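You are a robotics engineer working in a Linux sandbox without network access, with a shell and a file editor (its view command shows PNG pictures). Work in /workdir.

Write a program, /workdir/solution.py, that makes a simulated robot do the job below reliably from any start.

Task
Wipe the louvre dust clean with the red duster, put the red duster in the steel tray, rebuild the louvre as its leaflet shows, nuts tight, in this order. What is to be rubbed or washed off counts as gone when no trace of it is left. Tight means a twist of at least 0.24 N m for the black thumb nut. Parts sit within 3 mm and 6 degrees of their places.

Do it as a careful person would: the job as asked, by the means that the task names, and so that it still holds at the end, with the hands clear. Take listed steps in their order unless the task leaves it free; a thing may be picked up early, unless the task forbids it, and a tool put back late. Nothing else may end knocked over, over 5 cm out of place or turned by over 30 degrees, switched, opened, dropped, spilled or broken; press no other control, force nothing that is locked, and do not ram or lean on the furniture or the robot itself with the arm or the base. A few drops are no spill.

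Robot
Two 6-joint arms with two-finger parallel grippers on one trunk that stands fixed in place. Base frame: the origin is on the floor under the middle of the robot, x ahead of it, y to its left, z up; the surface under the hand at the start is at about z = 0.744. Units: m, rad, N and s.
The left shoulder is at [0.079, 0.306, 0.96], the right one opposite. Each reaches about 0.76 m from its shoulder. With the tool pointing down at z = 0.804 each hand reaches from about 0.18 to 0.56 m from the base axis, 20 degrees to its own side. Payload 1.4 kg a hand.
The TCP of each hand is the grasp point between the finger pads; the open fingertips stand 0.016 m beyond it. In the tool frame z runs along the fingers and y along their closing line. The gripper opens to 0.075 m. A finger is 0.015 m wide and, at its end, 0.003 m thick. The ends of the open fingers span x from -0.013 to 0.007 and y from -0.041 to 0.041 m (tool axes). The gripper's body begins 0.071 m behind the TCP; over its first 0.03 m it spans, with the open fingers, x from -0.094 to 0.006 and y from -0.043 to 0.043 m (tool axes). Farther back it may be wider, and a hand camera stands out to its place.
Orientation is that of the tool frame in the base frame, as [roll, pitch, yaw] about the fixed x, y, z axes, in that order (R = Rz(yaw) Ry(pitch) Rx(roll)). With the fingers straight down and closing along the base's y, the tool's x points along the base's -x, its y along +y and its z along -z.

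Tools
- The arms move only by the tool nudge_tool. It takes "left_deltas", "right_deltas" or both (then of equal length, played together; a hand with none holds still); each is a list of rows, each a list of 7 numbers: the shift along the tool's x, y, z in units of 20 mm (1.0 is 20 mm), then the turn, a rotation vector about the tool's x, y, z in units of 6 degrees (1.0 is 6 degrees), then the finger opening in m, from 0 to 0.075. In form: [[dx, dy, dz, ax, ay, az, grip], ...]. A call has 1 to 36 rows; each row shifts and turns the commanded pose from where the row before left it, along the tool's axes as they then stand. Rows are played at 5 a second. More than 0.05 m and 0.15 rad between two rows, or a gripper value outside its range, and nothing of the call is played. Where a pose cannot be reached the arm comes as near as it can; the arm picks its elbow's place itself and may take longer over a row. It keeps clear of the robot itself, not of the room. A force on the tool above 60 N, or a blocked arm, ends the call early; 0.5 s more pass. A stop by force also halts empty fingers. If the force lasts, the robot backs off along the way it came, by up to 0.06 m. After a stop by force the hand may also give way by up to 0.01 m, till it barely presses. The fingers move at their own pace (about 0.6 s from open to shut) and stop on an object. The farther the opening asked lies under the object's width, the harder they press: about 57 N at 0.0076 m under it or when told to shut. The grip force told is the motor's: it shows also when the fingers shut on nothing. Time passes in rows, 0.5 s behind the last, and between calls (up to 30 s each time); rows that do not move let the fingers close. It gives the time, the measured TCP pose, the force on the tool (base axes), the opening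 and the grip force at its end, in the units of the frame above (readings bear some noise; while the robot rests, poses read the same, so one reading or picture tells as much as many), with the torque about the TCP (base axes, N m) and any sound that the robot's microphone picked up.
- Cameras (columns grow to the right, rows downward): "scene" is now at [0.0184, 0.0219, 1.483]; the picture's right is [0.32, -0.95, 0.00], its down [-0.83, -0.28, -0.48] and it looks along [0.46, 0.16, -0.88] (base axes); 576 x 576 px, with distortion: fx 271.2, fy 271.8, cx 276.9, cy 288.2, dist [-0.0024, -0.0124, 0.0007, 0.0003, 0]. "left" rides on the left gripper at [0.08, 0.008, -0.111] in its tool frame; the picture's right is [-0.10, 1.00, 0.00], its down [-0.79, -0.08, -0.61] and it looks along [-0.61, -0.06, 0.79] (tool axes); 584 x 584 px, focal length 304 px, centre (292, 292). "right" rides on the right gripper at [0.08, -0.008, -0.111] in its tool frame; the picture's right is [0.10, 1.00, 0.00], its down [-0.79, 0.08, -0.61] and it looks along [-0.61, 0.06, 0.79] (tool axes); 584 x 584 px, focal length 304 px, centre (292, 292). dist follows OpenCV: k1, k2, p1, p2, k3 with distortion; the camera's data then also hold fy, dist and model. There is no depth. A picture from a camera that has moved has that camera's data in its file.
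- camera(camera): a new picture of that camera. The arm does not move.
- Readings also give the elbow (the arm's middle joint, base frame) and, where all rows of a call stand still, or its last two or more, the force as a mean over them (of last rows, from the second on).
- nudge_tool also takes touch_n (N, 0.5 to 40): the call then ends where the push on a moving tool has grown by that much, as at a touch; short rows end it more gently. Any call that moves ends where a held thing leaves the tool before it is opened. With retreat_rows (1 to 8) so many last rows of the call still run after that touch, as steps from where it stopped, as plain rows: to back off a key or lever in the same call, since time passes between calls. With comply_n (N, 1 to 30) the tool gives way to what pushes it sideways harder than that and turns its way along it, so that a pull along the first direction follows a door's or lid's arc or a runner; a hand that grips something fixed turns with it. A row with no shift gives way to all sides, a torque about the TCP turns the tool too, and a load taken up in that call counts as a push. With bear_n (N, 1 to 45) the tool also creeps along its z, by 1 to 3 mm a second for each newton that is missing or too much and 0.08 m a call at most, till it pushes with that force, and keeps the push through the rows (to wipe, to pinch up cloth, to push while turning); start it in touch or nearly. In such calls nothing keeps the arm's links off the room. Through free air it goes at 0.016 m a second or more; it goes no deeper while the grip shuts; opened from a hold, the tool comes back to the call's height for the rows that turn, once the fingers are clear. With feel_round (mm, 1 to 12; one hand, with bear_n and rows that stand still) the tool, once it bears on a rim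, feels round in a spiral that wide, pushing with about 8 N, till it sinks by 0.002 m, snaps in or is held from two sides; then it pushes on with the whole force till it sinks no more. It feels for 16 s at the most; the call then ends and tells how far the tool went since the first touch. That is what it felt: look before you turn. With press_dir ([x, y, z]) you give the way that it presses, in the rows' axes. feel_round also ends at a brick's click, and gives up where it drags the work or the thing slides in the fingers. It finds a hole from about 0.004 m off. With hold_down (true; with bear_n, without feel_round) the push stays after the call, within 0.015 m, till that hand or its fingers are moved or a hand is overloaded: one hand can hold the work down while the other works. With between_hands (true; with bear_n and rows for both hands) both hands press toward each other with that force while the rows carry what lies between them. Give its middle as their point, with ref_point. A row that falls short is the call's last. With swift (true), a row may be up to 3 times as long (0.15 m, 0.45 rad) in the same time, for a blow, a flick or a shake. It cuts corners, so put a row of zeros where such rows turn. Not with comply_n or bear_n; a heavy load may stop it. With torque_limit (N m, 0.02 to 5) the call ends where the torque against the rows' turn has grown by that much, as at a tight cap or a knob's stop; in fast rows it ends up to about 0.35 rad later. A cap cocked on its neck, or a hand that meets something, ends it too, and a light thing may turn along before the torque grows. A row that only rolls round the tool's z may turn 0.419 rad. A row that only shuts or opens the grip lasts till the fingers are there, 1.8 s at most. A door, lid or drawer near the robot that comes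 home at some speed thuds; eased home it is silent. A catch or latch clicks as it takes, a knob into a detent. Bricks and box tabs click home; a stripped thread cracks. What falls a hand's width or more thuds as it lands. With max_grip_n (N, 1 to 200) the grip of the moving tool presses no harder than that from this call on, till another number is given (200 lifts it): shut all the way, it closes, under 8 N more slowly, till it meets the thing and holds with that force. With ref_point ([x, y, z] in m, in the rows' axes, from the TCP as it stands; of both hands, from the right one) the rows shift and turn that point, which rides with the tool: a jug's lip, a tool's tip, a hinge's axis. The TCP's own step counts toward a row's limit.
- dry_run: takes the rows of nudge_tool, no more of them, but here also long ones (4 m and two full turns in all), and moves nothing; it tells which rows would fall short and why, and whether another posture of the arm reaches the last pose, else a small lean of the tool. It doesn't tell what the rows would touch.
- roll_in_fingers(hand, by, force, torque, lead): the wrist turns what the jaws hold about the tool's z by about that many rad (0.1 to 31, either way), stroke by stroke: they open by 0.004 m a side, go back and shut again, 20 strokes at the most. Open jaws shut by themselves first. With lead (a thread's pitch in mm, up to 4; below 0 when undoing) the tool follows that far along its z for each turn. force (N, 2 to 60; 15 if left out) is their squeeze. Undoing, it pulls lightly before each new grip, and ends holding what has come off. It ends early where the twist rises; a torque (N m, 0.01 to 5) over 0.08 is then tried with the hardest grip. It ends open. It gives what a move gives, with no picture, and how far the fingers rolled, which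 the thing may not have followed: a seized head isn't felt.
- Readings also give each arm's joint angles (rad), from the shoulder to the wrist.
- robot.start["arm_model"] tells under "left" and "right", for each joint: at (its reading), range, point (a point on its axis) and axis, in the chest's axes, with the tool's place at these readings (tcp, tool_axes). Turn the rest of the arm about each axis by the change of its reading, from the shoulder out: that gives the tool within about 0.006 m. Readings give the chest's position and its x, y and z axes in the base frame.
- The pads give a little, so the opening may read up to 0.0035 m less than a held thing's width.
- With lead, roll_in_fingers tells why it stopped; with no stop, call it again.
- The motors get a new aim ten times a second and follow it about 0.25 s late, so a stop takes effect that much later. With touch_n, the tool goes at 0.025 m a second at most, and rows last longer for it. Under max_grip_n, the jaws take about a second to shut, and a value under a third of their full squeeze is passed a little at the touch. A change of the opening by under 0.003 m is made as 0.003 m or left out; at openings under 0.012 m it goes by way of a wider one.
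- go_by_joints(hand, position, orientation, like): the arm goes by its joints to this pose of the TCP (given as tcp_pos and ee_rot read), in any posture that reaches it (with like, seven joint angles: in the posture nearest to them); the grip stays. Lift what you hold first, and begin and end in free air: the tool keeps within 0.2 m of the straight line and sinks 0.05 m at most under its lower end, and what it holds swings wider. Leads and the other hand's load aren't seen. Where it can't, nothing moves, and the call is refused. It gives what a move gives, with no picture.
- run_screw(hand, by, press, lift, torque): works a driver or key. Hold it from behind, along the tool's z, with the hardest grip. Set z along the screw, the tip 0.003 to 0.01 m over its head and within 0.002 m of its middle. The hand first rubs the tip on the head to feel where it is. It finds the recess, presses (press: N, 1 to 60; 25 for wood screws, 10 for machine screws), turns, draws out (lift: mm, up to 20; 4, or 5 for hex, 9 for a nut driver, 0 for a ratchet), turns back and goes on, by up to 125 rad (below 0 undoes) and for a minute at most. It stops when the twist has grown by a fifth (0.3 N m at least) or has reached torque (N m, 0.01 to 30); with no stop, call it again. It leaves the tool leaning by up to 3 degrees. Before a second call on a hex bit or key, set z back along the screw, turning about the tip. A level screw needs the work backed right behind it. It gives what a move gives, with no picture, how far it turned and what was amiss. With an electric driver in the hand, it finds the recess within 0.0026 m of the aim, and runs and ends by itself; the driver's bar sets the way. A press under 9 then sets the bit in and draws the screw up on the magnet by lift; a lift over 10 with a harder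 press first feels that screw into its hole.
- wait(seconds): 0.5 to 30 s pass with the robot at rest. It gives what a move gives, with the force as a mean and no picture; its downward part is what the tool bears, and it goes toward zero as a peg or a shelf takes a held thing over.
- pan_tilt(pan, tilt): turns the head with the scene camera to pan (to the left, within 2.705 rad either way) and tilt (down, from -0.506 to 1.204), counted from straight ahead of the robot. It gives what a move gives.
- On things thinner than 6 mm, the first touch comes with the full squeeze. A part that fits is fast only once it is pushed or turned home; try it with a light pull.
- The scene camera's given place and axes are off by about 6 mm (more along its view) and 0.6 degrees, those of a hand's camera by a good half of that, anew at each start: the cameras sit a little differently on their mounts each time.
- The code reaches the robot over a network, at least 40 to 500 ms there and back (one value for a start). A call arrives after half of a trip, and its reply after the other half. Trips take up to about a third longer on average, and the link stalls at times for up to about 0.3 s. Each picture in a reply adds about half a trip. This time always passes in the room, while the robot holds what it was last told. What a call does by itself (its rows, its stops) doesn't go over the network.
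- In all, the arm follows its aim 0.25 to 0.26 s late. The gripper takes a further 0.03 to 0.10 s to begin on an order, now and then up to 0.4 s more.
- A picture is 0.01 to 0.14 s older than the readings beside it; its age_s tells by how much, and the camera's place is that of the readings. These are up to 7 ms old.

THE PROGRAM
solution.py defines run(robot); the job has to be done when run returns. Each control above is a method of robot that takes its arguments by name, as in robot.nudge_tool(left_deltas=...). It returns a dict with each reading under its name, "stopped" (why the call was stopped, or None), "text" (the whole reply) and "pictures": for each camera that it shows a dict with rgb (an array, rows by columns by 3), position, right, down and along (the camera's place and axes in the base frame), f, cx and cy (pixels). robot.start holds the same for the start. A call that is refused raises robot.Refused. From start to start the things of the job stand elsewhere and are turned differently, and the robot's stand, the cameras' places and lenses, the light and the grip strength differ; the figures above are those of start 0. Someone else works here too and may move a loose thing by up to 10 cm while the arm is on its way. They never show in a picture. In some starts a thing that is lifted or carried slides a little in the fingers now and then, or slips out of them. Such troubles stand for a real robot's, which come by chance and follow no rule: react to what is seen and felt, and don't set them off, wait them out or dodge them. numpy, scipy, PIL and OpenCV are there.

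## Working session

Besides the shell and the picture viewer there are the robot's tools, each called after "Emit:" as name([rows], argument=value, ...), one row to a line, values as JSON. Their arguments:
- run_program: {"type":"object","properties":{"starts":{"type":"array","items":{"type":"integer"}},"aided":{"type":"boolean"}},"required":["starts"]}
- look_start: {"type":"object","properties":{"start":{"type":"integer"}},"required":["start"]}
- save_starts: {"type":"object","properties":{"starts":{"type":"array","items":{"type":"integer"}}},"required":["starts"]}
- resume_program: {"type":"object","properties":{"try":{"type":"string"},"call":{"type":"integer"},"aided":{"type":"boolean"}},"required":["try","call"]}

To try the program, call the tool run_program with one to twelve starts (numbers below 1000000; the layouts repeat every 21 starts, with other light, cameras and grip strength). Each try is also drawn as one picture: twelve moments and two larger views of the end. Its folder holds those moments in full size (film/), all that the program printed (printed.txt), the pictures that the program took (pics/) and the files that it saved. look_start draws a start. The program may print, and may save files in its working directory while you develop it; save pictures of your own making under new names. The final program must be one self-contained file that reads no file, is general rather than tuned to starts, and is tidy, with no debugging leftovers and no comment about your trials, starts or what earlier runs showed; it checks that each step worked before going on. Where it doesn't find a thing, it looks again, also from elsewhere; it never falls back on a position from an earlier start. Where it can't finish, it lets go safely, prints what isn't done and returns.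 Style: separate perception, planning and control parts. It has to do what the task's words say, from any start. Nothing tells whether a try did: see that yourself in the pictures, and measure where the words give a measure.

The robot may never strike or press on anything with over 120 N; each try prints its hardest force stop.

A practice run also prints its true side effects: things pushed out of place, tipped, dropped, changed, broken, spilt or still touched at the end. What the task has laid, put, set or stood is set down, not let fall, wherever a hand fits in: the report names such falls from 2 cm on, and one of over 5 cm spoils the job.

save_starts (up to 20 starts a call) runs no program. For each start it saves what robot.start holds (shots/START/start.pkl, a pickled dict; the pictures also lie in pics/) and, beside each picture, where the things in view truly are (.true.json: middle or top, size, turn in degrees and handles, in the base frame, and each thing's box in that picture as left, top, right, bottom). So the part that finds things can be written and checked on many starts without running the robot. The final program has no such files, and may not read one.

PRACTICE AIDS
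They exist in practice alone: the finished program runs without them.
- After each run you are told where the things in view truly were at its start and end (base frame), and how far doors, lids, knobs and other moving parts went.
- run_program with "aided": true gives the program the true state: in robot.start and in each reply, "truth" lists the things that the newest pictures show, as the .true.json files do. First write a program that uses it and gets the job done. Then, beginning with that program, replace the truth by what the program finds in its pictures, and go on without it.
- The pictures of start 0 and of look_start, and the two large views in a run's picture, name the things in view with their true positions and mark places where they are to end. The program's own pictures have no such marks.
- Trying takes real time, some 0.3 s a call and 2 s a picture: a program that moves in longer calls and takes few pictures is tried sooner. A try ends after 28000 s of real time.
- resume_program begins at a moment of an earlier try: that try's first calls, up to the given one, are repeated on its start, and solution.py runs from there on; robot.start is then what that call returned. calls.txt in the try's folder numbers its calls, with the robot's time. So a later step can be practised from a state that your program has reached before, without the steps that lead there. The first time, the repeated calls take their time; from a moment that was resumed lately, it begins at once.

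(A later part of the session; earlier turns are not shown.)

```bash
cd /workdir && cat dev/dv.py && cat dev/t15.py && cat sp
```

```text
import subprocess,sys,pickle,glob,json,time
subprocess.run([sys.executable,'/workdir/dev/build.py','lib'])
from lib import *
from snaps import sheet,load
np.set_printoptions(precision=2,suppress=True,linewidth=200)
def shot(i):
    s=pickle.load(open(f'/workdir/shots/{i}/start.pkl','rb'));T={}
    for f in glob.glob(f'/workdir/shots/{i}/pics/*.true.json'):
        d=json.load(open(f))
        for t in (d if isinstance(d,list) else d.get('things',d)): T[(t['name'],tuple(t.get('centre') or t['top']))]=t
    s['truth']=list(T.values());return s
def true_frame(truth):
    d=[t for t in truth if t['name']=='louvre dust']
    if not d: return None
    d=d[0];return flat_pose(*d['centre'],wrap((d['yaw']+90)*DEG,np.pi))@pose([-0.135,0,-0.0005])
def dots(img,pic,points,col=(255,0,0),sc=1,r=12):
    for u,v in pic.project(points):
        if abs(u)<2000 and abs(v)<2000: cv2.circle(img,(int(((u+.5)*sc-.5)*16),int(((v+.5)*sc-.5)*16)),r,col,-1,cv2.LINE_AA,4)
    return img
def canvas(pic,sc=1,blind=False):
    o=np.clip(pic.raw,0,255)
    if blind: o=o+(pic.blind[...,None]>0)*np.array([0,0,60])
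    return cv2.resize(np.clip(o,0,255).astype(np.uint8),None,fx=sc,fy=sc,interpolation=cv2.INTER_CUBIC)
def show_fit(img,f,col=(255,0,0),sc=1):
    P=apply(f.pivot,f.points);return dots(img,f.picture,P[f.picture.shows(P)],col,sc)
from PIL import Image
def rawpic(run,n):
    d=json.load(open(f'/workdir/runs/{run}/pics/{n}.json'));d['rgb']=np.array(Image.open(f'/workdir/runs/{run}/pics/{n}.png').convert('RGB'));return d
rd=lambda r,h:pose(r[h+'_tcp_pos'],Rotation.from_euler('xyz',r[h+'_ee_rot']).as_matrix())
def wires(img,pic,lines,col=(255,0,0),sc=1):
    for L in lines: cv2.polylines(img,[(((pic.project(np.array(L))+.5)*sc-.5)*16).astype(np.int32)],False,col,1,cv2.LINE_AA,4)
    return img
def boxlines(b):
    c=b.corners();return [c[[i,j]] for i in range(8) for j in range(i+1,8) if bin(i^j).count('1')==1]
def rundir(run): return glob.glob(f'/workdir/runs/{run}')[0].split('/')[-1]
def data(run):
    d=pickle.load(open(f'/workdir/runs/{rundir(run)}/data.pkl','rb'))
    fs=[f.split('/')[-1][:-4] for f in glob.glob(f'/workdir/runs/{rundir(run)}/pics/*.png')];fs=sorted((f for f in fs if int(f.split('_')[0])),key=lambda f:int(f.split('_')[0]))
    live=[r for r in d['pics'] if r['n']]
    fs=fs[-len(live):]
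    for r,f in zip(live,fs): r['file']=f
    d['pics']=[r for r in live if 'file' in r];return d
def getpic(run,rec):
    p=Picture(rawpic(rundir(run),rec['file']));p.camera=rec['camera'];p.blind=np.unpackbits(rec['blind'])[:np.prod(rec['shape'])].reshape(rec['shape']);p.balance(rec['white']);return p
def label(o,t): cv2.putText(o,str(t),(4,18),0,0.6,(255,255,0),2);return o
def state(run,n):
    import lib
    class U(pickle.Unpickler):
        def persistent_load(s,k): return None if k=='ROBOT' else eval(k,vars(lib))
    return U(open(f'/workdir/runs/{rundir(run)}/state{n}.pkl','rb')).load()[0]
PARTS={p.name:p for p in (VANE,BAR,STRIP,NUT,TRAY,DUSTER)}
def room_at(d,r):
    room=Room(d['base']);room.table=d['table']
    for m,h in d['leaflet']: b=Box(m,2*h);b.middle=m;room.leaflet.append(b)
    for n,T,f in r['things']:
        t=Thing(PARTS[n],T);t.fitted=f;room.things.append(t)
    return room
from dv import *
P={p.name:p for p in (VANE,BAR,STRIP,NUT)};ims=[];A=sys.argv;x0,y0,x1,y1=eval(A[1]);sc=float(A[2])
for run,ns in zip(A[4::2],A[5::2]):
    for r in data(run)['pics']:
      if r['n'] in eval(f'[{ns}]'):
        p=getpic(run,r);o=canvas(p,sc)
        for name,T,m,s in r['fits'][-1:]:
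            W=apply(T,P[name].outline(apply(inv(T),[p.eye])[0])[0]);dots(o,p,W[p.shows(W)],(255,0,0),sc,10)
        ims.append(label(o[int(y0*sc):int(y1*sc),int(x0*sc):int(x1*sc)].copy(),r['n']))
sheet(ims,'a',int(A[3]))
#!/bin/bash
rm -f /workdir/v/a.png; cd /workdir/dev && python sp.py "$@"
```

```bash
cd /workdir && cat src/50_finding.py; sed -n '/^class Turning/,$p' src/65_grasps.py; sed -n '1,/def rows_to/p' src/70_arm.py
```

```text
# ======================================================================================================
# Perception: finding things
# ======================================================================================================

BARE_FRAME = np.array([(u, v, 0) for u in range(-60, 61, 10) for v in (-158, -150, 150, 158)]
                      + [(u, v, 0) for u in (107, 113) for v in range(-150, 151, 10)]) * MM
BARE_TABLE = np.array([(u, v, -36) for u in (-135, -40, 0, 40, 225) for v in range(-110, 111, 10)]) * MM
WORK_AREA = (-0.22, 0.64, -0.72, 0.72)


def find_frame(picture):
    """The frame's pose in the base frame from a scene picture, or None."""
    view = TopView(picture, 0.744 - TABLE, (0.1, 0.8, -0.6, 0.8), 0.005)
    whiteness = picture.rgb.min(2)
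    whiteness = np.clip(whiteness / np.percentile(view.read(whiteness)[view.seen], 95), 0, 1)
    rails = [(-103, -75, -165, 165), (75, 119, -165, 165), (-103, 158, -165, -132), (-103, 158, 132, 165)]
    places = view.matches(whiteness, rails, [(-130, 185, -190, 190)], span(45, 3) * DEG, 0.1, (20, 20), 4)
    fits = [Fit(picture, FRAME, place, spread((0.6, 0.6, 2), (6, 6, 10))) for place in places]
    best = max(fits, key=lambda fit: fit.matched, default=None)
    return best.place if best and best.matched > 0.6 * best.total else None


def white_in(picture, screens):
    """The colour of the frame's top in this picture, or None if too little of it shows."""
    points = BARE_FRAME[picture.shows(BARE_FRAME, screens)]
    if len(points) < 12:
        return None
    colours = picture.read(picture.raw, picture.project(points))
    white = np.median(colours[colours.sum(1) >= np.median(colours.sum(1))], 0)
    return white / white.mean() if 60 < white.max() < 248 else None


def hue_of(picture):
    return np.dstack([picture.tone("green over red"), picture.tone("blue over green")])


def opened(mask, cells):
    return cv2.morphologyEx(mask.astype(np.uint8), cv2.MORPH_OPEN, np.ones((cells, cells), np.uint8)) > 0


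def closed(mask, cells):
    return cv2.morphologyEx(mask.astype(np.uint8), cv2.MORPH_CLOSE, np.ones((cells, cells), np.uint8)) > 0


def largest_patch(mask):
    labels, count = ndimage.label(mask)
    return labels == np.bincount(labels[mask]).argmax() if count else mask


def find_furniture(picture):
    """The table's extent, and blocks for the leaflet that leans on it behind the frame."""
    view = TopView(picture, TABLE, WORK_AREA, 0.004)
    hue = cv2.GaussianBlur(view.read(hue_of(picture)), (0, 0), 1)
    own_hue = np.median(picture.read(hue_of(picture), picture.project(BARE_TABLE[picture.shows(BARE_TABLE, FRAME_BLOCKS)])), 0)
    green = norm(hue - own_hue) < 0.42 * norm(own_hue)
    cells = view.points[opened(green & (view.points[..., 0] > -0.1), 5)]
    table = np.array([-0.16, np.percentile(cells[:, 0], 99.9), *np.percentile(cells[:, 1], [0.05, 99.95])])
    light = picture.tone("light")
    return table, find_leaflet(picture, light > 1.25 * np.median(view.read(light)[green]), max(table[1], 0.4))


def find_leaflet(picture, bright, far_edge):
    """A block for the leaflet, in a list that is empty if no leaflet is seen."""
    view = TopView(picture, TABLE, (0.19, far_edge, -0.6, 0.6), 0.008)
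    feet = view.matches(bright, [(0, 140, -215, 215)], [(-40, 140, -270, 270)], span(30, 3) * DEG, 0.25, (60, 60), 2)
    fits = [Fit(picture, LEAFLET, foot @ LEAFLET_LEAN, spread((0.2, 2, 2), (10, 15, 1)), foot) for foot in feet]
    return [Box(fit.place @ pose([0.15, 0, 0.004]), (0.31, 0.445, 0.2)) for fit in sorted(fits, key=lambda fit: -fit.matched)[:1]]


class Search:
    """How one kind of part is looked for: by its colour in a top view first, then by its edges."""

    def __init__(self, part, colour, least, level, count, step, border, yaws, leans=(0,)):
        self.part, self.colour, self.least, self.level, self.count = part, colour, least, level * MM, count
        self.step, self.yaws, self.leans = step * MM, yaws * DEG, leans
        length, width = part.size[:2] / 2 / MM
        self.inside = [(-length, length, -width, width)]
        self.around = [(-length - border, length + border, -width - border, width + border)]
        self.apart = (1.6 * length, max(1.6 * width, 12))

    def overlap(self, place, other):
        return (np.abs(place_of(inv(place) @ other)[:2]) < np.array(self.apart) * MM).all()

    def rough_places(self, picture, area):
        view = TopView(picture, self.level, area, 4 * self.step)
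        if not view.seen.any():
            return []
        cells, reach = view.points[view.seen][:, :2], self.part.size[0] / 4 + 0.01
        low, high = np.maximum(cells.min(0) - reach, area[::2]), np.minimum(cells.max(0) + reach, area[1::2])
        view = TopView(picture, self.level, np.c_[low, high].ravel(), self.step, FRAME_BLOCKS)
        return view.matches(picture.colour(self.colour), self.inside, self.around, self.yaws, self.least, self.apart, self.count + 4)

    def fit(self, picture, place):
        """The part fitted near a rough place. In a close view a long part has to show an end."""
        fit = Fit(picture, self.part, place, spread((0.1, 0.1, 1.2), (2 + 25 * self.part.size[0], 2 + self.step / MM / 2, 1)))
        if self.part is NUT or fit.share < 0.25 or norm(picture.eye - place_of(place)) > 0.5:
            return fit
        results = []
        for lean in self.leans:
            doubt = spread((len(self.leans) / 2, 0.1, 0.5), (0.5, 1.5, 0.7))
            place = Fit(picture, self.part, fit.place @ pose(rotation=rot_about(0, lean * DEG)), doubt).place
            place, plainness = by_ends(picture, self.part, place, self.part.tones + ["off table"], self.part.size[0] / 5)
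            results.append((Fit(picture, self.part, place, doubt / 4), plainness))
        fit, plainness = max(results, key=lambda result: result[0].share + result[1])
        return fit if plainness > 0.5 else None

    def fits(self, picture, area):
        """All such parts within an area, the plainest first."""
        fits, found = filter(None, (self.fit(picture, place) for place in self.rough_places(picture, area))), []
        for fit in sorted(filter(self.holds, fits), key=lambda fit: -fit.matched):
            if not any(self.overlap(other.place, fit.place) for other in found):
                found.append(fit)
        return found[:self.count]

    def holds(self, fit):
        """Whether a fit shows enough of the part's edges, its colour all along it and the table round it."""
        if fit.seen < 0.35 * fit.total or fit.share < 0.5:
            return False
        if not len(self.part.stand):
            ring = along_edges(ring_of(rectangle(*self.around[0])), 3 * MM)[0] - self.part.size[2] * UP
            green = fit.picture.share_of("table", apply(fit.place, ring))
            if green is not None and green < 0.4:
                return False
        points = apply(fit.place, np.stack(grid(np.linspace(-0.4, 0.4, 24), (-0.2, 0.2), [0]), -1) * self.part.size)
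        shares = [fit.picture.share_of(self.colour, piece) for piece in np.split(points, 4)]
        shares = [share for share in shares if share is not None]
        return len(shares) > 1 and np.mean(shares) > self.least and min(shares) > 0.25 * np.mean(shares)


SEARCHES = {search.part: search for search in (
    Search(STRIP, "blue", 0.3, level=-18, count=2, step=4, border=14, yaws=span(40, 2)),
    Search(VANE, "beige", 0.1, level=-2.5, count=9, step=2, border=6, yaws=span(30, 1.5), leans=(0, -18, 18)),
    Search(BAR, "grey", 0.25, level=-20, count=1, step=3, border=22, yaws=90 + span(60, 2)),
    Search(NUT, "black", 0.25, level=-23, count=4, step=2, border=12, yaws=np.zeros(1)))}


def find_tray(picture, area):
    """The tray's pose, or None. Of all that has its size, it alone is smooth inside, or else holds the duster."""
    view = TopView(picture, TABLE + 0.012, area, 0.004)
    length, width = TRAY.size[:2] / 2 / MM
    roughness = norm(np.dstack(np.gradient(np.log(cv2.GaussianBlur(view.read(picture.tone("light")), (0, 0), 0.7) + 10))))
    roughness[ndimage.binary_dilation(view.read(picture.colour("red")) > 0.5, iterations=2)] = 0
    for place in view.matches(picture.colour("steel") + 0.7 * picture.colour("red"), [(-length, length, -width, width)],
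                              [(-length - 16, length + 16, -width - 16, width + 16)], span(88, 4) * DEG, 0.3, (100, 100), 4):
        floor = (np.abs(apply(inv(place), view.points)[..., :2]) < 0.3 * TRAY.size[:2]).all(-1)
        steel = picture.share_of("steel", view.points[TRAY.box(place).distance(view.points) < 0.001])
        if view.seen[floor].mean() > 0.6 and np.median(roughness[floor & view.seen]) < 0.04 and steel and steel > 0.15:
            return raised(place, TABLE + TRAY.size[2] - view.z)
    return None


def find_duster(picture, area):
    """The points of the table that the duster covers and how far each lies from its hem, or None."""
    view = TopView(picture, TABLE + 0.015, area, 0.004)
    red = largest_patch(closed(opened((view.read(picture.colour("red")) > 0.5) & view.seen, 3), 5))
    if red.sum() * view.step ** 2 < 0.004:
        return None
    return view.points[red], ndimage.distance_transform_edt(ndimage.binary_fill_holes(red))[red] * view.step


BAND = np.stack(grid(np.arange(123, 151, 1.5), np.arange(-102, 103, 1.5), [0]), -1) * MM
BAND = BAND[np.abs(BAND[:, 1]) < 0.085 + 0.7 * (BAND[:, 0] - 0.119)]


def dust_in(picture):
    """For each point of the blue band: whether it is seen steeply enough to judge it, and whether it is dusty."""
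    pixels = picture.project(BAND)
    near_duster = cv2.dilate(opened(picture.colour("red") > 0.3, 3).astype(np.float32), np.ones((15, 15)))
    steep = picture.eye[2] > 0.6 * norm(picture.eye - BAND)
    seen = picture.shows(BAND) & steep & (picture.read(near_duster, pixels) == 0)
    if seen.sum() < 60:
        return seen & False, seen & False
    tan = picture.read(cv2.GaussianBlur(-hue_of(picture).sum(2), (0, 0), 1.5), pixels)
    return seen, seen & (tan > min(np.percentile(tan[seen], 40) + 0.2, -0.12))


class Thing:
    """A part and where it was last seen."""

    def __init__(self, part, place):
        self.part, self.place, self.fitted = part, place, False
        self.stand = [] if self.on_frame else part.stand_under(place)

    def box(self, margin=0.0):
        return self.part.box(self.place, margin)

    @property
    def on_frame(self):
        u, v, z = place_of(self.place)
        return self.part in SEARCHES and -0.11 < u < 0.16 and abs(v) < 0.165 and z > -0.008

    def is_same_as(self, other):
        search = SEARCHES.get(self.part)
        return search is None or search.count == 1 or search.overlap(self.place, other.place)


class Cloth(Thing):
    def __init__(self, points, hem_distances):
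        super().__init__(DUSTER, pose([*points.mean(0)[:2], TABLE + DUSTER.size[2]]))
        self.points, self.hem_distances = points, hem_distances

    def lies_in(self, tray):
        local = apply(inv(tray.place), self.points)[:, :2]
        return (np.abs(local) < TRAY.size[:2] / 2 + 0.008).all(1).mean() > 0.85 and norm(local.mean(0)) < 0.035


def upright(part, place):
    """The pose that a leaning part takes when it is set upright."""
    foot = apply(place, [-0.7 * part.size[2] * UP])[0]
    return flat_pose(foot[0], foot[1], place[2, 3], yaw_of(place))


def things_in(picture, part, area):
    if part is DUSTER:
        cloth = find_duster(picture, area)
        return [] if cloth is None else [Cloth(*cloth)]
    if part is TRAY:
        place = find_tray(picture, area)
        return [] if place is None else [Thing(TRAY, place)]
    return [Thing(part, upright(part, fit.place)) for fit in SEARCHES[part].fits(picture, area)]


def seated_place(pictures, part, goal, stuck, tones, screens):
    """Where a part is seen that should be in its seat, though either end may have stuck at that height; or None."""
    sunk = [Box(raised(block.middle, block.half[2] - 0.005), 2 * block.half) for block in FRAME_BLOCKS]
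    doubt = spread((0.5, min(0.003 / part.size[0] / DEG, 1), 0.25), (0.5, 0.4, 3))
    results = []
    for near, far in set(itertools.product((0, stuck), repeat=2)):
        place = goal @ pose([0, 0, (near + far) / 2], rot_about(1, (near - far) / part.size[0]))
        fits = [Fit(picture, part, place, doubt, screens=sunk + screens, tones=tones) for picture in pictures]
        shares = [fit.share if fit.seen > 0.2 * fit.total else 0.3 for fit in fits]
        results.append((np.mean(shares) - 0.08 * (near + far > 0), [fit.place for fit, share in zip(fits, shares) if share > 0.4]))
    places = max(results, key=lambda result: result[0])[1]
    return blend(places[0], places[-1], np.array([0.5]))[0] if places else None


def held_place(picture, part, place, pads, tones):
    """Where a part is seen in the fingers, or None. It may have slid, and a wide part shows if it has pivoted too."""
    results = []
    for pitch in (0, 4, -4, 8, -8):
        doubt = spread((0.3, 1.5 if pitch else 0.7, 0.1), (2.5 if part is NUT else 0.8, 0.4, 0.7))
        fit, plainness = Fit(picture, part, pads @ pose(rotation=rot_about(1, pitch * DEG)) @ inv(pads) @ place, doubt, tones=tones), 1
        if part is not NUT:
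            guess, plainness = by_ends(picture, part, fit.place, tones, 0.022)
            fit = Fit(picture, part, guess, doubt / 2, tones=tones)
        results.append((fit.share + 0.3 * plainness - 0.04 * abs(pitch), fit))
        if results[0][1].share > 0.7 or part is not STRIP:
            break
    fit = max(results, key=lambda result: result[0])[1]
    return fit.place if fit.share > 0.5 else None
class Turning:
    """The longest stroke in which an arm can turn a nut that sits on its stud."""

    OPENING = 0.04

    def __init__(self, room, arm, nut):
        self.arm, self.place, self.cost = arm, pose(place_of(nut.place)), np.inf
        yaws = heading_to(arm.calibration, place_of(nut.place)) + span(110, 5) * DEG
        holds = raised(GRIPS[NUT].holds(), 0.0015)
        tools = (self.place @ flat_pose(0, 0, 0, yaws))[:, None] @ holds
        free = hand_costs(room, arm.calibration, tools, self.OPENING, [nut] + room.all_of(STRIP, fitted=True)) < 3
        for hold, tilt, column in zip(holds, Grip.TILTS, free.T):
            stroke = yaws[largest_patch(column)]
            stroke = stroke[np.abs(stroke - np.median(stroke)) < 85 * DEG] if len(stroke) else stroke
            cost = 3 / np.ptp(stroke) + 3 * tilt ** 2 + (tilt < 0) if len(stroke) > 6 else np.inf
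            if cost < self.cost:
                self.cost, self.hold, self.first, self.last = cost, hold, stroke[-1], stroke[0]

    def tools(self, yaws):
        return self.place @ flat_pose(0, 0, 0, yaws) @ self.hold


def on_fingertips(points, axes):
    return pose(points - axes @ [0, 0, Hand.TIP], axes)


class Pinch:
    """The best way for an arm to pinch up the duster, as near its middle as it can."""

    OPENING = 0.05

    def __init__(self, room, arm, cloth):
        middle, heading = place_of(cloth.place), heading_to(arm.calibration, place_of(cloth.place))
        inner = cloth.points[cloth.hem_distances >= min(0.018, 0.7 * cloth.hem_distances.max())]
        aims = middle - np.outer(np.arange(0, 0.061, 0.015), rot_about(2, heading)[:, 0])
        spots = inner[norm(inner[:, None, :2] - aims[:, :2]).argmin(0)] * [1, 1, 0] + (TABLE + 0.002) * UP
        index, yaws, tilts = grid(range(len(spots)), heading + span(45, 15) * DEG, np.arange(0, 45, 4) * DEG)
        tools = on_fingertips(spots[index], tool_axes(yaws, tilts))
        under = [tray for tray in room.all_of(TRAY) if norm(place_of(tray.place) - middle) < 0.08]
        costs = hand_costs(room, arm.calibration, tools, self.OPENING, [cloth] + under)
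        costs += 2 * tilts ** 2 + (norm((spots[index] - middle)[:, :2]) / 0.03) ** 2
        self.arm, self.cloth, self.tool, self.cost = arm, cloth, tools[costs.argmin()], costs.min()


def leaning(room, arm, points, without=()):
    """The tool axes with which the shut fingertips get best to all these points, and their cost."""
    points = np.array(points)
    farthest = points[norm(points - place_of(arm.calibration.root)).argmax()]
    yaws, tilts, spins = grid(heading_to(arm.calibration, farthest) + span(20, 20) * DEG, np.arange(0, 66, 5) * DEG, span(90, 45) * DEG)
    axes = tool_axes(yaws, tilts) @ rot_about(2, spins)
    without = [*without, *room.all_of(DUSTER), *room.all_of(TRAY)]
    costs = hand_costs(room, arm.calibration, on_fingertips(points[:, None], axes), 0.01, without)
    costs = costs.max(0) + 2 * tilts ** 2 + 0.3 * spins ** 2
    return axes[costs.argmin()], costs.min()


class Drag:
    """How an arm can hook its shut fingers behind a nut and draw it to where it can be grasped for one of the goals."""

    def __init__(self, room, arm, nut, goals):
        self.arm, self.thing, self.cost = arm, nut, np.inf
        middle = place_of(nut.place) - 0.007 * UP
        turns, leans, spins, beyonds = grid(span(90, 15) * DEG, np.arange(0, 66, 4) * DEG, span(90, 45) * DEG, (0.026, 0.02, 0.015))
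        yaws = heading_to(arm.calibration, middle) + turns
        inward, axes = -rot_about(2, yaws)[:, :, 0], tool_axes(yaws, leans) @ rot_about(2, spins)
        tools = on_fingertips(middle - inward * beyonds[:, None], axes) @ pose([0.003, 0, 0])
        costs = hand_costs(room, arm.calibration, tools, 0, [nut], hover=0.02)
        costs += leans ** 2 + 0.5 * turns ** 2 + 2 * np.cos(spins) ** 2 - 200 * beyonds
        options = []
        for turn, length in itertools.product(np.unique(turns), (0.035, 0.06, 0.09, 0.13, 0.17)):
            way = length * inward[turns == turn][0]
            best = np.flatnonzero((turns == turn) & np.isfinite(costs))
            gaps = room.distance((middle + np.outer(np.linspace(0, 1, 12), way))[:, None], room.blocks([nut]))
            if len(best) and gaps.min() >= min(gaps[0] - 0.001, 0.015) and gaps[-1] > 0.018:
                ends = costs[best] + hand_costs(room, arm.calibration, shifted(tools[best], way), 0, [nut], hover=0.02)
                options.append((ends.min() + 10 * length, tools[best[ends.argmin()]], way))
        for cost, tool, way in sorted(options, key=lambda option: option[0]):
            if np.isfinite(cost) and Grasp(room, arm, Thing(NUT, shifted(nut.place, 0.8 * way)), goals).cost < 4:
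                self.cost, self.tool, self.way = cost, tool, way * min(1, 0.07 / norm(way))
                break


# ======================================================================================================
# Control: moving one arm
# ======================================================================================================


class Trouble(Exception):
    """A step did not go as it should."""


class Arm:
    """Plays joint paths as rows of nudge_tool and keeps track of the commanded pose.

    The joints stick a few millimetres short of their aim. Rocking them ever less about the aim
    brings them to rest on it.
    """

    ROW_SHIFT, ROW_TURN, ROWS = 0.045, 0.14, 36
    LAG = np.array([5, 13, 8, 7, 8, 8]) * 0.001
    STIFFNESS = np.array([250, 250, 250, 60, 30, 30])
    ROCKING = np.array([0.6, 0, 0, 0, 1, 1])
    SETTLING = np.r_[np.linspace(0.022, 0.004, 8) * (-1) ** np.arange(8), 0]

    def __init__(self, robot, name, side):
        self.robot, self.name, self.kinematics = robot, name, Kinematics(side)
        self.calibration, self.whites, self.parked, self.lag = None, [], False, self.LAG
        self.take(robot.start)
        self.aim, self.grip = self.reading, Hand.OPEN
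        self.told_mount = inv(self.reading) @ Picture(robot.start["pictures"][name]).told

    def take(self, reply):
        def value(key):
            return reply[f"{self.name}_{key}"]

        self.reading = pose(value("tcp_pos"), Rotation.from_euler("xyz", value("ee_rot")).as_matrix())
        self.q = self.kinematics.inverse(self.reading)
        self.opening, self.squeeze = value("gripper_width"), value("gripper_force")
        self.force, self.moment = np.array(value("wrist_force")), np.array(value("moment"))
        self.angles, self.stopped = value("joint angles"), reply["stopped"]

    @property
    def tool(self):
        return self.calibration.tool(self.q)

    @property
    def aimed_joints(self):
        return self.kinematics.inverse(self.aim)

    def links(self):
        joints = apply(self.calibration.base(self.calibration.values), self.kinematics.chain(self.q)[0])
        return [(joints[i], joints[i + 1]) for i in (1, 2, 3)]

    def blocks(self):
        """The links and the hand, with some room round them."""
        hand = Box(self.tool @ pose([0.005, 0, 0.03]), (0.24, 0.15, 0.26))
        return [Box.round_line(a, b, 0.05) for a, b in self.links()] + [hand]

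    def silhouette(self):
        """Convex sets of points that cover the arm in a picture."""
        ball = np.array([way for way in itertools.product((-1, 0, 1), repeat=3) if any(way)])
        ball = 0.058 * ball / norm(ball)[:, None]
        hand = Hand.blocks_in_view(self.opening) + [Hand.MOTOR.corners(), np.vstack([Hand.CAMERA.corners(), Hand.MOTOR.corners()[:4]])]
        return [np.vstack([a + ball, b + ball]) for a, b in self.links()] + [apply(self.tool, points) for points in hand]

    def rows_to(self, joints, grips, longest):
```

```bash
cd /workdir && cat src/20_shapes.py src/30_pictures.py
```

```text
# ======================================================================================================
# Shapes of the parts and of the hand
# ======================================================================================================

MM = 0.001
TABLE = -36 * MM
SLOTS = np.arange(4, -5, -1) * 28 * MM
STUDS = np.array([(87.5, 148.5), (87.5, -148.5), (-87.5, 148.5), (-87.5, -148.5)]) * MM
STUD_TOP = 20 * MM


def ring_of(corners, z=0.0):
    """The edges round a level face given in mm; counter-clockwise corners have the face inside."""
    points = np.c_[corners, np.full(len(corners), z)] * MM
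    return list(zip(points, np.roll(points, -1, 0)))


def rectangle(u0, u1, v0, v1):
    return [(u0, v0), (u1, v0), (u1, v1), (u0, v1)]


def circle(radius, middle=(0, 0), count=24):
    angles = np.arange(count) * 2 * np.pi / count
    return middle + radius * np.c_[np.cos(angles), np.sin(angles)]


def along_edges(edges, step, least=1):
    """Points spread over the edges, and the edges' directions there."""
    points, tangents = [], []
    for a, b in edges:
        count = max(least, int(norm(b - a) / step))
        points.append(a + np.outer(np.arange(1, count + 1) / (count + 1), b - a))
        tangents.append(np.tile((b - a) / norm(b - a), (count, 1)))
    return np.vstack(points), np.vstack(tangents)


class Box:
    """A block that hangs below the middle of its top face."""

    def __init__(self, place, size):
        self.middle, self.half = place @ pose([0, 0, -size[2] / 2]), np.asarray(size) / 2

    @classmethod
    def between(cls, u0, u1, v0, v1, z0, z1):
        return cls(pose([(u0 + u1) / 2, (v0 + v1) / 2, z1]), (u1 - u0, v1 - v0, z1 - z0))

    @classmethod
    def round_line(cls, a, b, radius):
        along = (a - b) / norm(a - b)
        axes = rot_about(2, np.arctan2(along[1], along[0])) @ rot_about(1, np.arccos(np.clip(along[2], -1, 1)))
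        return cls(pose(a + radius * along, axes), (2 * radius, 2 * radius, norm(a - b) + 2 * radius))

    def local(self, points):
        return (points - place_of(self.middle)) @ self.middle[:3, :3]

    def distance(self, points):
        beyond = np.abs(self.local(points)) - self.half
        return norm(np.maximum(beyond, 0)) + np.minimum(beyond.max(-1), 0)

    def hides(self, points, eye):
        start = self.local(eye)
        way = self.local(points) - start + 1e-12
        near, far = (-self.half - start) / way, (self.half - start) / way
        enters, leaves = np.minimum(near, far).max(-1), np.maximum(near, far).min(-1)
        return (enters < leaves) & (enters < 1) & (leaves > 0)

    def corners(self):
        return apply(self.middle, np.array(list(itertools.product((-1, 1), repeat=3))) * self.half)


class Shape:
    """A thing as the cameras see it: its edges, and the tones in which it stands out inside them."""

    def __init__(self, tones, edges, step, least=1):
        self.tones, self.edges = tones, along_edges(edges, step, least)

    def outline(self, eye):
        return self.edges


class Part:
    """A loose part. Its origin is the middle of its top face and its x runs along it."""

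    def __init__(self, name, tones, size, holes=(), creases=False, stand=()):
        self.name, self.tones, self.size, self.creases = name, tones, np.array(size) * MM, creases
        self.stand = np.array(stand) * MM
        self.rim = ring_of(rectangle(-size[0] / 2, size[0] / 2, -size[1] / 2, size[1] / 2))
        outward = np.c_[circle(1, count=16), np.zeros(16)]
        self.holes = [((radius * outward + (middle, 0, 0)) * MM, np.cross(outward, UP)) for middle, radius in holes]

    def edges(self, eye, creases=False):
        """The block's silhouette, and if asked for, the creases between its top and its long sides."""
        down = -self.size[2] * UP
        shown = [np.cross(b - a, UP) @ (eye - a) > 0 for a, b in self.rim]
        edges = []
        for i, (a, b) in enumerate(self.rim):
            if (creases and i % 2 == 0) or not shown[i]:
                edges.append((a, b))
            if shown[i]:
                edges.append((a + down, b + down))
            if shown[i] != shown[i - 1]:
                edges.append((a, a + down) if shown[i] else (a + down, a))
        return edges

    def outline(self, eye):
        return tuple(np.vstack(column) for column in zip(along_edges(self.edges(eye, self.creases), 4 * MM, 6), *self.holes))

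    def end_features(self, eye):
        """The silhouette at both ends; and the marks near them: holes, and the crease above an end's face."""
        points, tangents = along_edges(self.edges(eye), 4 * MM, 6)
        ends = np.abs(points[:, 0]) > self.size[0] / 2 - 0.006
        creases = [along_edges([(a, b)], 4 * MM, 6) for a, b in self.rim[1::2] if np.cross(b - a, UP) @ (eye - a) > 0]
        return (points[ends], tangents[ends]), self.holes + creases * bool(self.size[2] > 0.01)

    def box(self, place, margin=0.0):
        return Box(raised(place, margin), self.size + 2 * margin)

    def stand_under(self, place):
        """Blocks for the rack that the part stands in; each is given by its x, its top, its length and width."""
        return [Box(place @ pose([x, 0, top]), (length, width, place[2, 3] + top - TABLE)) for x, top, length, width in self.stand]

    def skin(self):
        shares = grid(np.linspace(-0.5, 0.5, int(self.size[0] / 0.015) + 2), (-0.5, 0.5), (0, -1))
        return np.stack(shares, -1) * self.size


class Nut(Part):
    def outline(self, eye):
        """Where a cylinder's side is seen, its outline follows the lower rim, elsewhere the upper one."""
        radius, height = self.size[0] / 2, self.size[2]
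        rim = np.c_[circle(radius, count=48), np.zeros(48)]
        faces_eye = (rim[:, :2] * (eye[:2] - rim[:, :2])).sum(1) > 0
        rim[faces_eye, 2] = -height
        keep = (faces_eye == np.roll(faces_eye, 1)) & (faces_eye == np.roll(faces_eye, -1))
        return rim[keep], np.cross(UP, rim[keep]) / radius


def frame_edges():
    half_opening = [(-85.1, -132), (-5.4, -132), (-5.4, -141.4), (5.4, -141.4), (5.4, -132), (85.1, -132)]
    half_band = [(119, -89.8), (141.1, -105.6), (143.5, -155.3), (154.3, -155.3)]
    edges = ring_of(rectangle(-103, 158, -165, 165))
    edges += ring_of((half_opening + [(-u, -v) for u, v in half_opening])[::-1])
    edges += ring_of((half_band + [(u, -v) for u, v in half_band[::-1]])[::-1])
    sides = np.r_[-132, np.add.outer(SLOTS[::-1] / MM, [-3.56, 3.56]).ravel(), 132].reshape(-1, 2)
    for v0, v1 in sides:
        for tooth, back in ((rectangle(73.7, 82, v0, v1), 1), (rectangle(-82, -73.7, v0, v1), 3)):
            edges += [edge for i, edge in enumerate(ring_of(tooth, -4.3))
                      if i != back and np.abs(np.array(edge)[:, 1]).min() < 130 * MM]
    return edges


FRAME = Shape(["light"], frame_edges(), 5 * MM, 2)
FRAME_BLOCKS = [Box.between(*np.array(limits) * MM) for limits in (
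    (-103, -73.7, -165, 165, -36, 0), (73.7, 158, -165, 165, -36, 0),
    (-103, 158, 132, 165, -36, 0), (-103, 158, -165, -132, -36, 0))]
STUD_BLOCKS = [Box(pose([u, v, STUD_TOP]), (0.006, 0.006, STUD_TOP)) for u, v in STUDS]
FRAME_FEET = [Box(pose([u, v, TABLE + 0.006]), (0.026, 0.018, 0.006)) for u in (-0.057, 0.112) for v in (-0.173, 0.173)]
LEAFLET = Shape(["light"], ring_of(rectangle(0, 303, -215, 215)), 8 * MM)
LEAFLET_LEAN = pose(rotation=rot_about(1, -58 * DEG))
VANE = Part("vane", ["light"], (168, 4, 26), creases=True,
            stand=[(-57, -15, 14, 58), (57, -15, 14, 58), (0, -27, 128, 58)])
BAR = Part("tie bar", ["not green"], (280, 10, 16))
STRIP = Part("trim strip", ["blue"], (326, 29, 6), holes=[(-148.5, 4), (148.5, 4)],
             stand=[(-100, -6, 16, 60), (100, -6, 16, 60), (0, -13, 200, 60)])
NUT = Nut("thumb nut", ["dark"], (23.2, 23.2, 13))
TRAY = Part("tray", [], (170, 140, 22))
DUSTER = Part("duster", [], (130, 130, 35))


class Hand:
    """The gripper in its tool axes. A finger's y counts from its inner face."""

    FINGER_EDGE = np.array([(-44.5, 1.8, -28.5), (-11.7, -0.1, 8.7), (-1.2, 0.3, 18), (6, 0.5, 15.1),
                            (5.75, 2.7, 15.9), (5.7, 7.55, -10.9), (5.7, 21.3, -43.5)]) * MM
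    FINGER_BLOCKS = [np.array([(-12, 0, 9), (-1.2, 0, 18), (6, 0, 16), (6, 3, 16), (-1.2, 3, 18), (-12, 3, 9),
                               (6, 0, -11), (6, 7.6, -11), (-29, 0, -11), (-29, 6, -11)]) * MM,
                     np.array([(6, 0, -11), (6, 7.6, -11), (-29, 0, -11), (-29, 6, -11), (6, 0, -53), (6, 25.5, -53),
                               (-70, 0, -53), (-70, 25.5, -53), (6, 0, -71), (6, 10, -71), (-80, 10, -71)]) * MM]
    BODY = Box.between(-0.094, 0.006, -0.052, 0.052, -0.101, -0.071)
    MOTOR = Box.between(-0.079, -0.009, -0.035, 0.035, -0.20, -0.101)
    CAMERA = Box(pose([0.08, 0, -0.111], rot_about(1, -37.7 * DEG)), (0.044, 0.044, 0.026))
    TIP = 18 * MM
    OPEN = 0.075

    @classmethod
    def fingers(cls, points, opening):
        return [(points + [0, opening / 2, 0]) * [1, side, 1] for side in (-1, 1)]

    @classmethod
    def finger_shape(cls, opening):
        first, second = cls.fingers(cls.FINGER_EDGE, opening)
        edges = list(zip(first[:-1], first[1:])) + list(zip(second[1:], second[:-1]))
        return Shape(["dark"], edges, 2.5 * MM)

    @classmethod
    def blocks_in_view(cls, opening):
        fingers = [points for block in cls.FINGER_BLOCKS for points in cls.fingers(block, opening)]
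        slider = Box.between(-0.06, 0.006, -opening / 2 - 0.026, opening / 2 + 0.026, -0.066, -0.055)
        neck = Box.between(-0.079, -0.009, -0.035, 0.035, -0.15, -0.101)
        return fingers + [box.corners() for box in (slider, cls.BODY, neck)]

    @classmethod
    def skin(cls, opening):
        """Points on the hand's edges, dense at the fingertips."""
        tip, root = cls.FINGER_BLOCKS
        lines = [(tip[a], tip[b]) for a, b in ((0, 8), (5, 9), (2, 6), (3, 7))]
        finger = np.vstack([tip, along_edges(lines, 5 * MM)[0], root[4:],
                            along_edges([(root[a], root[a + 4]) for a in range(4)], 12 * MM)[0]])
        boxes = [apply(box.middle, np.array(list(itertools.product((-1, 0, 1), (-1, 0, 1), (-1, 1)))) * box.half)
                 for box in (cls.BODY, cls.MOTOR, cls.CAMERA)]
        return np.vstack(cls.fingers(finger, opening)), np.vstack(boxes)


# ======================================================================================================
# Perception: pictures, and shapes fitted to them
# ======================================================================================================


class Picture:
    """A picture without distortion, its camera's pose, and the pixels that the robot itself covers."""

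    def __init__(self, data):
        self.focal = np.array([data["f"], data.get("fy", data["f"])])
        self.centre = np.array([data["cx"], data["cy"]]) - 0.5
        self.raw = np.asarray(data["rgb"], np.float32)
        self.blind = np.zeros(self.raw.shape[:2], np.uint8)
        if data.get("dist") is not None:
            lens = np.array([[self.focal[0], 0, self.centre[0]], [0, self.focal[1], self.centre[1]], [0, 0, 1]])
            self.raw = cv2.undistort(self.raw, lens, np.asarray(data["dist"], float))
            self.blind[self.raw.max(2) == 0] = 1
        axes = Rotation.from_matrix(np.c_[data["right"], data["down"], data["along"]]).as_matrix()
        self.told = self.camera = pose(data["position"], axes)
        self.balance(np.ones(3))

    def balance(self, white):
        self.rgb = cv2.GaussianBlur(self.raw * (white.mean() / white).astype(np.float32), (0, 0), 0.6)
        self.tones = {}

    def tone(self, name):
        if name not in self.tones:
            self.tones[name] = TONES[name](*cv2.split(self.rgb))
        return self.tones[name]

    def colour(self, name):
        if "colours" not in self.tones:
            self.tones["colours"] = colours_of(self)
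        return self.tones["colours"][name]

    def share_of(self, colour, points):
        """How much of a colour there is at those of the points that show; None if few of them do."""
        seen = self.shows(points)
        return self.read(self.colour(colour), self.project(points[seen])).mean() if seen.mean() > 0.3 else None

    @property
    def eye(self):
        return place_of(self.camera)

    def in_camera(self, points):
        return (points - self.eye) @ self.camera[:3, :3]

    def project(self, points):
        local = self.in_camera(points)
        return local[..., :2] / np.maximum(local[..., 2:], 1e-3) * self.focal + self.centre

    def on_level(self, pixels, z):
        rays = np.c_[(pixels - self.centre) / self.focal, np.ones(len(pixels))] @ self.camera[:3, :3].T
        return self.eye + rays * ((z - self.eye[2]) / np.minimum(rays[:, 2:], -1e-3))

    def normals(self, points, tangents):
        way = self.project(points + tangents * 1e-4) - self.project(points)
        return way[..., ::-1] * [1, -1] / (norm(way)[..., None] + 1e-12)

    @staticmethod
    def read(image, pixels, outside=0):
        flat = np.clip(pixels, -9, 9999).astype(np.float32).reshape(len(pixels), -1, 2)
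        values = cv2.remap(image, flat, None, cv2.INTER_LINEAR, borderValue=outside)
        return values.reshape(pixels.shape[:-1] + image.shape[2:])

    def cover(self, blocks, margin):
        """Marks the pixels behind convex blocks, each given by its corners."""
        for corners in blocks:
            corners = corners[self.in_camera(corners)[:, 2] > 0.01]
            if len(corners) > 2:
                hull = cv2.convexHull(np.clip(self.project(corners), -3000, 3000).astype(np.int32))
                cv2.fillConvexPoly(self.blind, hull, 1)
                cv2.polylines(self.blind, [hull], True, 1, 2 * margin + 1)

    def without(self, boxes, margin=1):
        """The same picture with these blocks blanked out."""
        other = copy.copy(self)
        other.blind = self.blind.copy()
        other.cover([np.maximum(box.corners(), (-9, -9, TABLE)) for box in boxes], margin)
        return other

    def shows(self, points, screens=()):
        pixels = self.project(points).reshape(-1, 2)
        inside = ((pixels > 3) & (pixels < np.array(self.blind.shape[::-1]) - 4)).all(-1)
        columns, rows = np.where(inside[:, None], pixels + 0.5, 0).astype(int).T
        seen = (inside & (self.blind[rows, columns] == 0)).reshape(points.shape[:-1])
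        seen &= self.in_camera(points)[..., 2] > 0.02
        for box in screens:
            seen &= ~box.hides(points, self.eye)
        return seen


def lightness(r, g, b):
    return 0.4 * r + 0.4 * g + 0.2 * b


TONES = {
    "light": lightness,
    "dark": lambda r, g, b: -16 * np.sqrt(g + 1),
    "blue": lambda r, g, b: 32 * (np.sqrt(b + 1) - np.sqrt((r + g) / 2 + 1)),
    "yellow": lambda r, g, b: 1.5 * ((r + g) / 2 - b),
    "not green": lambda r, g, b: 40 * (np.sqrt((r + b) / 2 + 1) - np.sqrt(g + 1)),
    "off table": lambda r, g, b: -60 * soft(np.log((g + 6) / (np.maximum(r, b) + 6)), 0.0, 0.1),
    "green over red": lambda r, g, b: np.log((g + 6) / (r + 6)),
    "blue over green": lambda r, g, b: np.log((b + 6) / (g + 6)),
}


def soft(value, low, high):
    return np.clip((value - low) / (high - low), 0, 1)


def colours_of(picture):
    """How much each pixel looks like the table, or like one of the things on it."""
    green_red, blue_green, light = (picture.tone(name) for name in ("green over red", "blue over green", "light"))
    table = soft(np.minimum(green_red, -blue_green), 0.04, 0.1)
    bare = (table > 0.9) & (picture.blind == 0)
    usual = np.percentile(light[bare], 60) if bare.sum() > 500 else 100
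    weights = (bare & (light > 0.5 * usual))[::4, ::4]
    total, count = (ndimage.gaussian_filter(image * weights, 10) for image in (light[::4, ::4], np.float32(1)))
    light = light / cv2.resize(((total + 0.02 * usual) / (count + 0.02)).astype(np.float32), light.shape[::-1])
    red = soft(-green_red, 0.45, 0.7) * soft(blue_green, -0.42, -0.3)
    blue = soft(blue_green, 0.07, 0.17) * soft(green_red, -0.15, -0.05)
    wood = soft(-blue_green, 0.22, 0.32) * soft(-green_red, 0.08, 0.18)
    plain = (1 - table) * soft(-np.hypot(green_red, blue_green), -0.3, -0.2)
    steel = (1 - table) * (1 - red) * (1 - blue)
    return {"table": table, "red": red, "blue": blue, "steel": steel, "beige": steel * (1 - wood) * soft(light, 0.7, 2.0),
            "black": soft(-light - 0.25 * table, -0.85, -0.55) * (1 - red) * (1 - 0.6 * blue) * (1 - 0.6 * wood),
            "grey": plain * soft(light, 0.35, 0.6) * soft(green_red, -0.12, -0.05)}


class Fit:
    """A shape laid onto the edges in a picture.

    The shape may move about a pivot, by as much as the covariance of such motions allows.
    """

    TRIALS = np.random.default_rng(0).normal(size=(24000, 6)).clip(-2.2, 2.2) * 1.2
    WEAKEST_EDGE = 4

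    def __init__(self, picture, shape, place, covariance, pivot=None, screens=(), tones=None):
        self.picture, self.covariance, self.tones = picture, covariance, tones or shape.tones
        self.start = place if pivot is None else pivot
        self.in_pivot = inv(self.start) @ place
        points, tangents = shape.outline(apply(inv(place), [picture.eye])[0])
        free = ~np.any([np.zeros(len(points), bool)] + [box.hides(apply(place, points), picture.eye) for box in screens], 0)
        self.points, self.tangents = apply(self.in_pivot, points[free]), tangents[free] @ self.in_pivot[:3, :3].T
        self.total, self.pivot = len(points), self.start
        self.matched = self.seen = 0
        self.information = np.zeros((6, 6))
        if picture.shows(apply(self.start, self.points)).sum() >= 6:
            self.search()

    @property
    def place(self):
        return self.pivot @ self.in_pivot

    @property
    def share(self):
        return self.matched / max(self.seen, 1)

    @property
    def motion(self):
        return untwist(inv(self.start) @ self.pivot)

    def slopes(self, pivot, normals):
        """How far each point moves across its edge, in pixels, for each small motion of the pivot."""
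        local = self.picture.in_camera(apply(pivot, self.points))
        scaled = normals * self.picture.focal / np.maximum(local[:, 2:], 1e-3)
        pull = np.c_[scaled, -(scaled * local[:, :2]).sum(1) / np.maximum(local[:, 2], 1e-3)]
        pull = pull @ self.picture.camera[:3, :3].T @ pivot[:3, :3]
        return np.c_[np.cross(self.points, pull), pull]

    def search(self):
        world = apply(self.start, self.points)
        shown = self.picture.shows(world)
        slopes = self.slopes(self.start, self.picture.normals(world, self.tangents @ self.start[:3, :3].T))[shown]
        doubt = np.sqrt(np.einsum("ni,ij,nj->n", slopes, self.covariance, slopes).mean())
        if doubt < 1.5:
            guesses, radii = [self.start], (4, 3, 2.5)
        else:
            guesses = [self.start] + self.guesses(doubt, slopes)
            radii = (10, 7, 5, 3.5, 2.5, 2.5) if doubt > 10 else (5, 3.5, 2.5, 2.5)
        results = [self.refine(pivot, radii) for pivot in guesses]
        _, self.pivot, self.matched, self.seen, self.information = max(results, key=lambda result: result[0])

    def guesses(self, doubt, slopes):
        """The few motions, out of many tried, that lay the outline best onto the blurred picture."""
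        picture = self.picture
        motions = self.TRIALS[:int(np.clip(150 * doubt ** 2, 1500, len(self.TRIALS)))]
        motions = motions @ np.linalg.cholesky(self.covariance).T
        world = apply(self.start, self.points)
        near = np.flatnonzero(np.abs(picture.project(world) - picture.centre).max(1) < picture.centre.max() + 2 * doubt)
        near = near[np.linspace(0, len(near) - 1, min(len(near), 130)).astype(int)]
        normals = picture.normals(world[near], self.tangents[near] @ self.start[:3, :3].T)
        pivots = self.start @ twist(motions)
        pixels, agreement = picture.project(apply(pivots, self.points[near])), 0
        for tone in self.tones:
            blurred = cv2.GaussianBlur(picture.tone(tone), (0, 0), float(np.clip(doubt / 5, 1.2, 2.5)))
            slope = np.dstack(np.gradient(blurred)[::-1])
            slope *= ((picture.blind == 0) / np.sqrt((slope ** 2).sum(2) + 9))[..., None].astype(np.float32)
            agreement = np.maximum(agreement, (picture.read(slope, pixels) * normals).sum(-1))
        scores = (agreement ** 2).sum(1)
        metric, chosen = slopes.T @ slopes / len(slopes), []
        for _ in range(5):
            best = scores.argmax()
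            chosen.append(pivots[best])
            apart = motions - motions[best]
            scores[((apart @ metric) * apart).sum(1) < max(2.5, doubt / 3) ** 2] = -1
        return chosen

    def measure(self, pivot, radius):
        """The strongest rise of the tone near each point: where it is, its normal, and whether there is one."""
        picture = self.picture
        world = apply(pivot, self.points)
        pixels, normals = picture.project(world), picture.normals(world, self.tangents @ pivot[:3, :3].T)
        steps = np.arange(-radius - 1, radius + 1.01, 0.5)
        across = pixels[:, None] + normals[:, None] * steps[:, None]
        aside = (normals[:, ::-1] * [-1.5, 1.5])[:, None]
        profiles = np.array([sum(picture.read(picture.tone(tone), across + k * aside) for k in (-1, 0, 1)) / 3
                             for tone in self.tones])
        rise, steps = (profiles[..., 2:] - profiles[..., :-2]).max(0), steps[1:-1]
        peak = (rise * (1 - 0.4 * (steps / radius) ** 2))[:, 1:-1].argmax(1) + 1
        before, at, after = (rise[np.arange(len(peak)), peak + k] for k in (-1, 0, 1))
        offset = steps[peak] + np.clip(0.25 * (before - after) / np.minimum(before - 2 * at + after, -1e-6), -0.5, 0.5)
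        shown = picture.shows(world)
        return pixels + normals * offset[:, None], normals, shown & (at > self.WEAKEST_EDGE), shown

    def refine(self, pivot, radii):
        prior = np.linalg.inv(self.covariance)
        for radius in radii:
            edges, normals, found, shown = self.measure(pivot, radius)
            for _ in range(4):
                misses = ((self.picture.project(apply(pivot, self.points)) - edges) * normals).sum(1)
                slopes = self.slopes(pivot, normals)
                weights = found / (max(radius / 5, 0.45) ** 2 + misses ** 2) / 4
                information = slopes.T @ (slopes * weights[:, None])
                motion = untwist(inv(self.start) @ pivot)
                pivot = pivot @ twist(-np.linalg.solve(information + prior, slopes.T @ (weights * misses) + prior @ motion))
        matched = int((found & (np.abs(misses) < 1.1)).sum())
        merit = matched - 0.3 * (shown.sum() - matched) - 0.6 * motion @ prior @ motion
        return merit, pivot, matched, int(shown.sum()), information


def sharpness(picture, places, edges, tones):
    """How abruptly each tone rises across edges, for each of some parallel places; zero where they do not show."""
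    world = apply(places, edges[0])
    normals = picture.normals(world, edges[1] @ places[0, :3, :3].T)
    across = picture.project(world)[:, :, None] + normals[:, :, None] * np.array([1, 2, 5, -1, -2, -5])[:, None]
    return np.array([picture.read(picture.tone(tone), across) @ [1, 1, -0.6, -1, -1, 0.6] for tone in tones]) * picture.shows(world)


def by_ends(picture, part, place, tones, reach):
    """Slides a long part along itself to where its ends and holes stand out most. Also tells how much they do."""
    shifts = span(reach, 0.4 * MM)
    places = place @ pose(np.outer(shifts, [1, 0, 0]))
    ends, marks = part.end_features(apply(inv(place), [picture.eye])[0])
    scores = 2 * np.tanh(sharpness(picture, places, ends, tones) / 30).mean((0, 2))
    for edges in marks:
        rises = np.abs(sharpness(picture, places, edges, ["dark", "blue"])).max(0)
        scores += 0.3 * soft(np.median(rises, 1), 3, 14)
    return places[(scores - 0.2 * np.abs(shifts) / reach).argmax()], scores.max()


def spread(turn, shift):
    """The covariance of a motion, from its turns in degrees and its shifts in mm."""
    return np.diag(np.r_[np.broadcast_to(turn, 3) * DEG, np.broadcast_to(shift, 3) * MM] ** 2)


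class TopView:
    """A picture seen from above, as it would be if all in it lay at one height."""

    def __init__(self, picture, z, area, step, solids=()):
        self.picture, self.z, self.step = picture, z, step
        us, vs = np.arange(area[0], area[1], step), np.arange(area[2], area[3], step)
        self.points = np.stack(np.meshgrid(us, vs, [z], indexing="ij"), -1)[:, :, 0]
        self.pixels, self.seen = picture.project(self.points), picture.shows(self.points)
        self.known = np.any([self.seen] + [box.distance(self.points) < 0 for box in solids], 0)

    def read(self, image):
        return self.picture.read(np.asarray(image, np.float32), self.pixels)

    def stencil(self, rectangles, yaw, reach):
        """The cells that rectangles cover when they are turned by yaw about the stencil's middle."""
        local = np.stack(np.meshgrid(span(reach, self.step), span(reach, self.step), indexing="ij"), -1)
        local = local @ rot_about(2, yaw)[:2, :2]
        covered = np.zeros(local.shape[:2])
        for u0, u1, v0, v1 in np.array(rectangles) * MM:
            inside = np.minimum(local - (u0, v0), (u1, v1) - local).min(-1)
            covered = np.maximum(covered, np.clip(inside / self.step + 0.5, 0, 1))
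        return covered.astype(np.float32)

    def matches(self, likeness, inside, around, yaws, least, apart, most):
        """Places where likeness is high in the rectangles inside and low in the rest of those around."""
        likeness, seen = self.read(likeness) * self.seen, self.known.astype(np.float32)
        reach = norm(np.abs(around).reshape(-1, 2, 2).max(2)).max() * MM
        scores = []
        for yaw in yaws:
            core = self.stencil(inside, yaw, reach)
            means = []
            for stencil in (core, np.maximum(self.stencil(around, yaw, reach) - core, 0)):
                total, count = (cv2.filter2D(image, -1, stencil, borderType=cv2.BORDER_CONSTANT) for image in (likeness, seen))
                means.append((total / np.maximum(count, 1), count / stencil.sum()))
            scores.append((means[0][0] - means[1][0]) * np.sqrt(np.clip(means[0][1], 0, 1)))
        turn, score = np.argmax(scores, 0), np.max(scores, 0)
        places = []
        while len(places) < most and score.max() > least:
            cell = np.unravel_index(score.argmax(), score.shape)
            places.append(flat_pose(*self.points[cell], yaws[turn[cell]]))
            score[(np.abs(apply(inv(places[-1]), self.points)[..., :2]) < np.array(apart) * MM).all(-1)] = -1
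        return places
```

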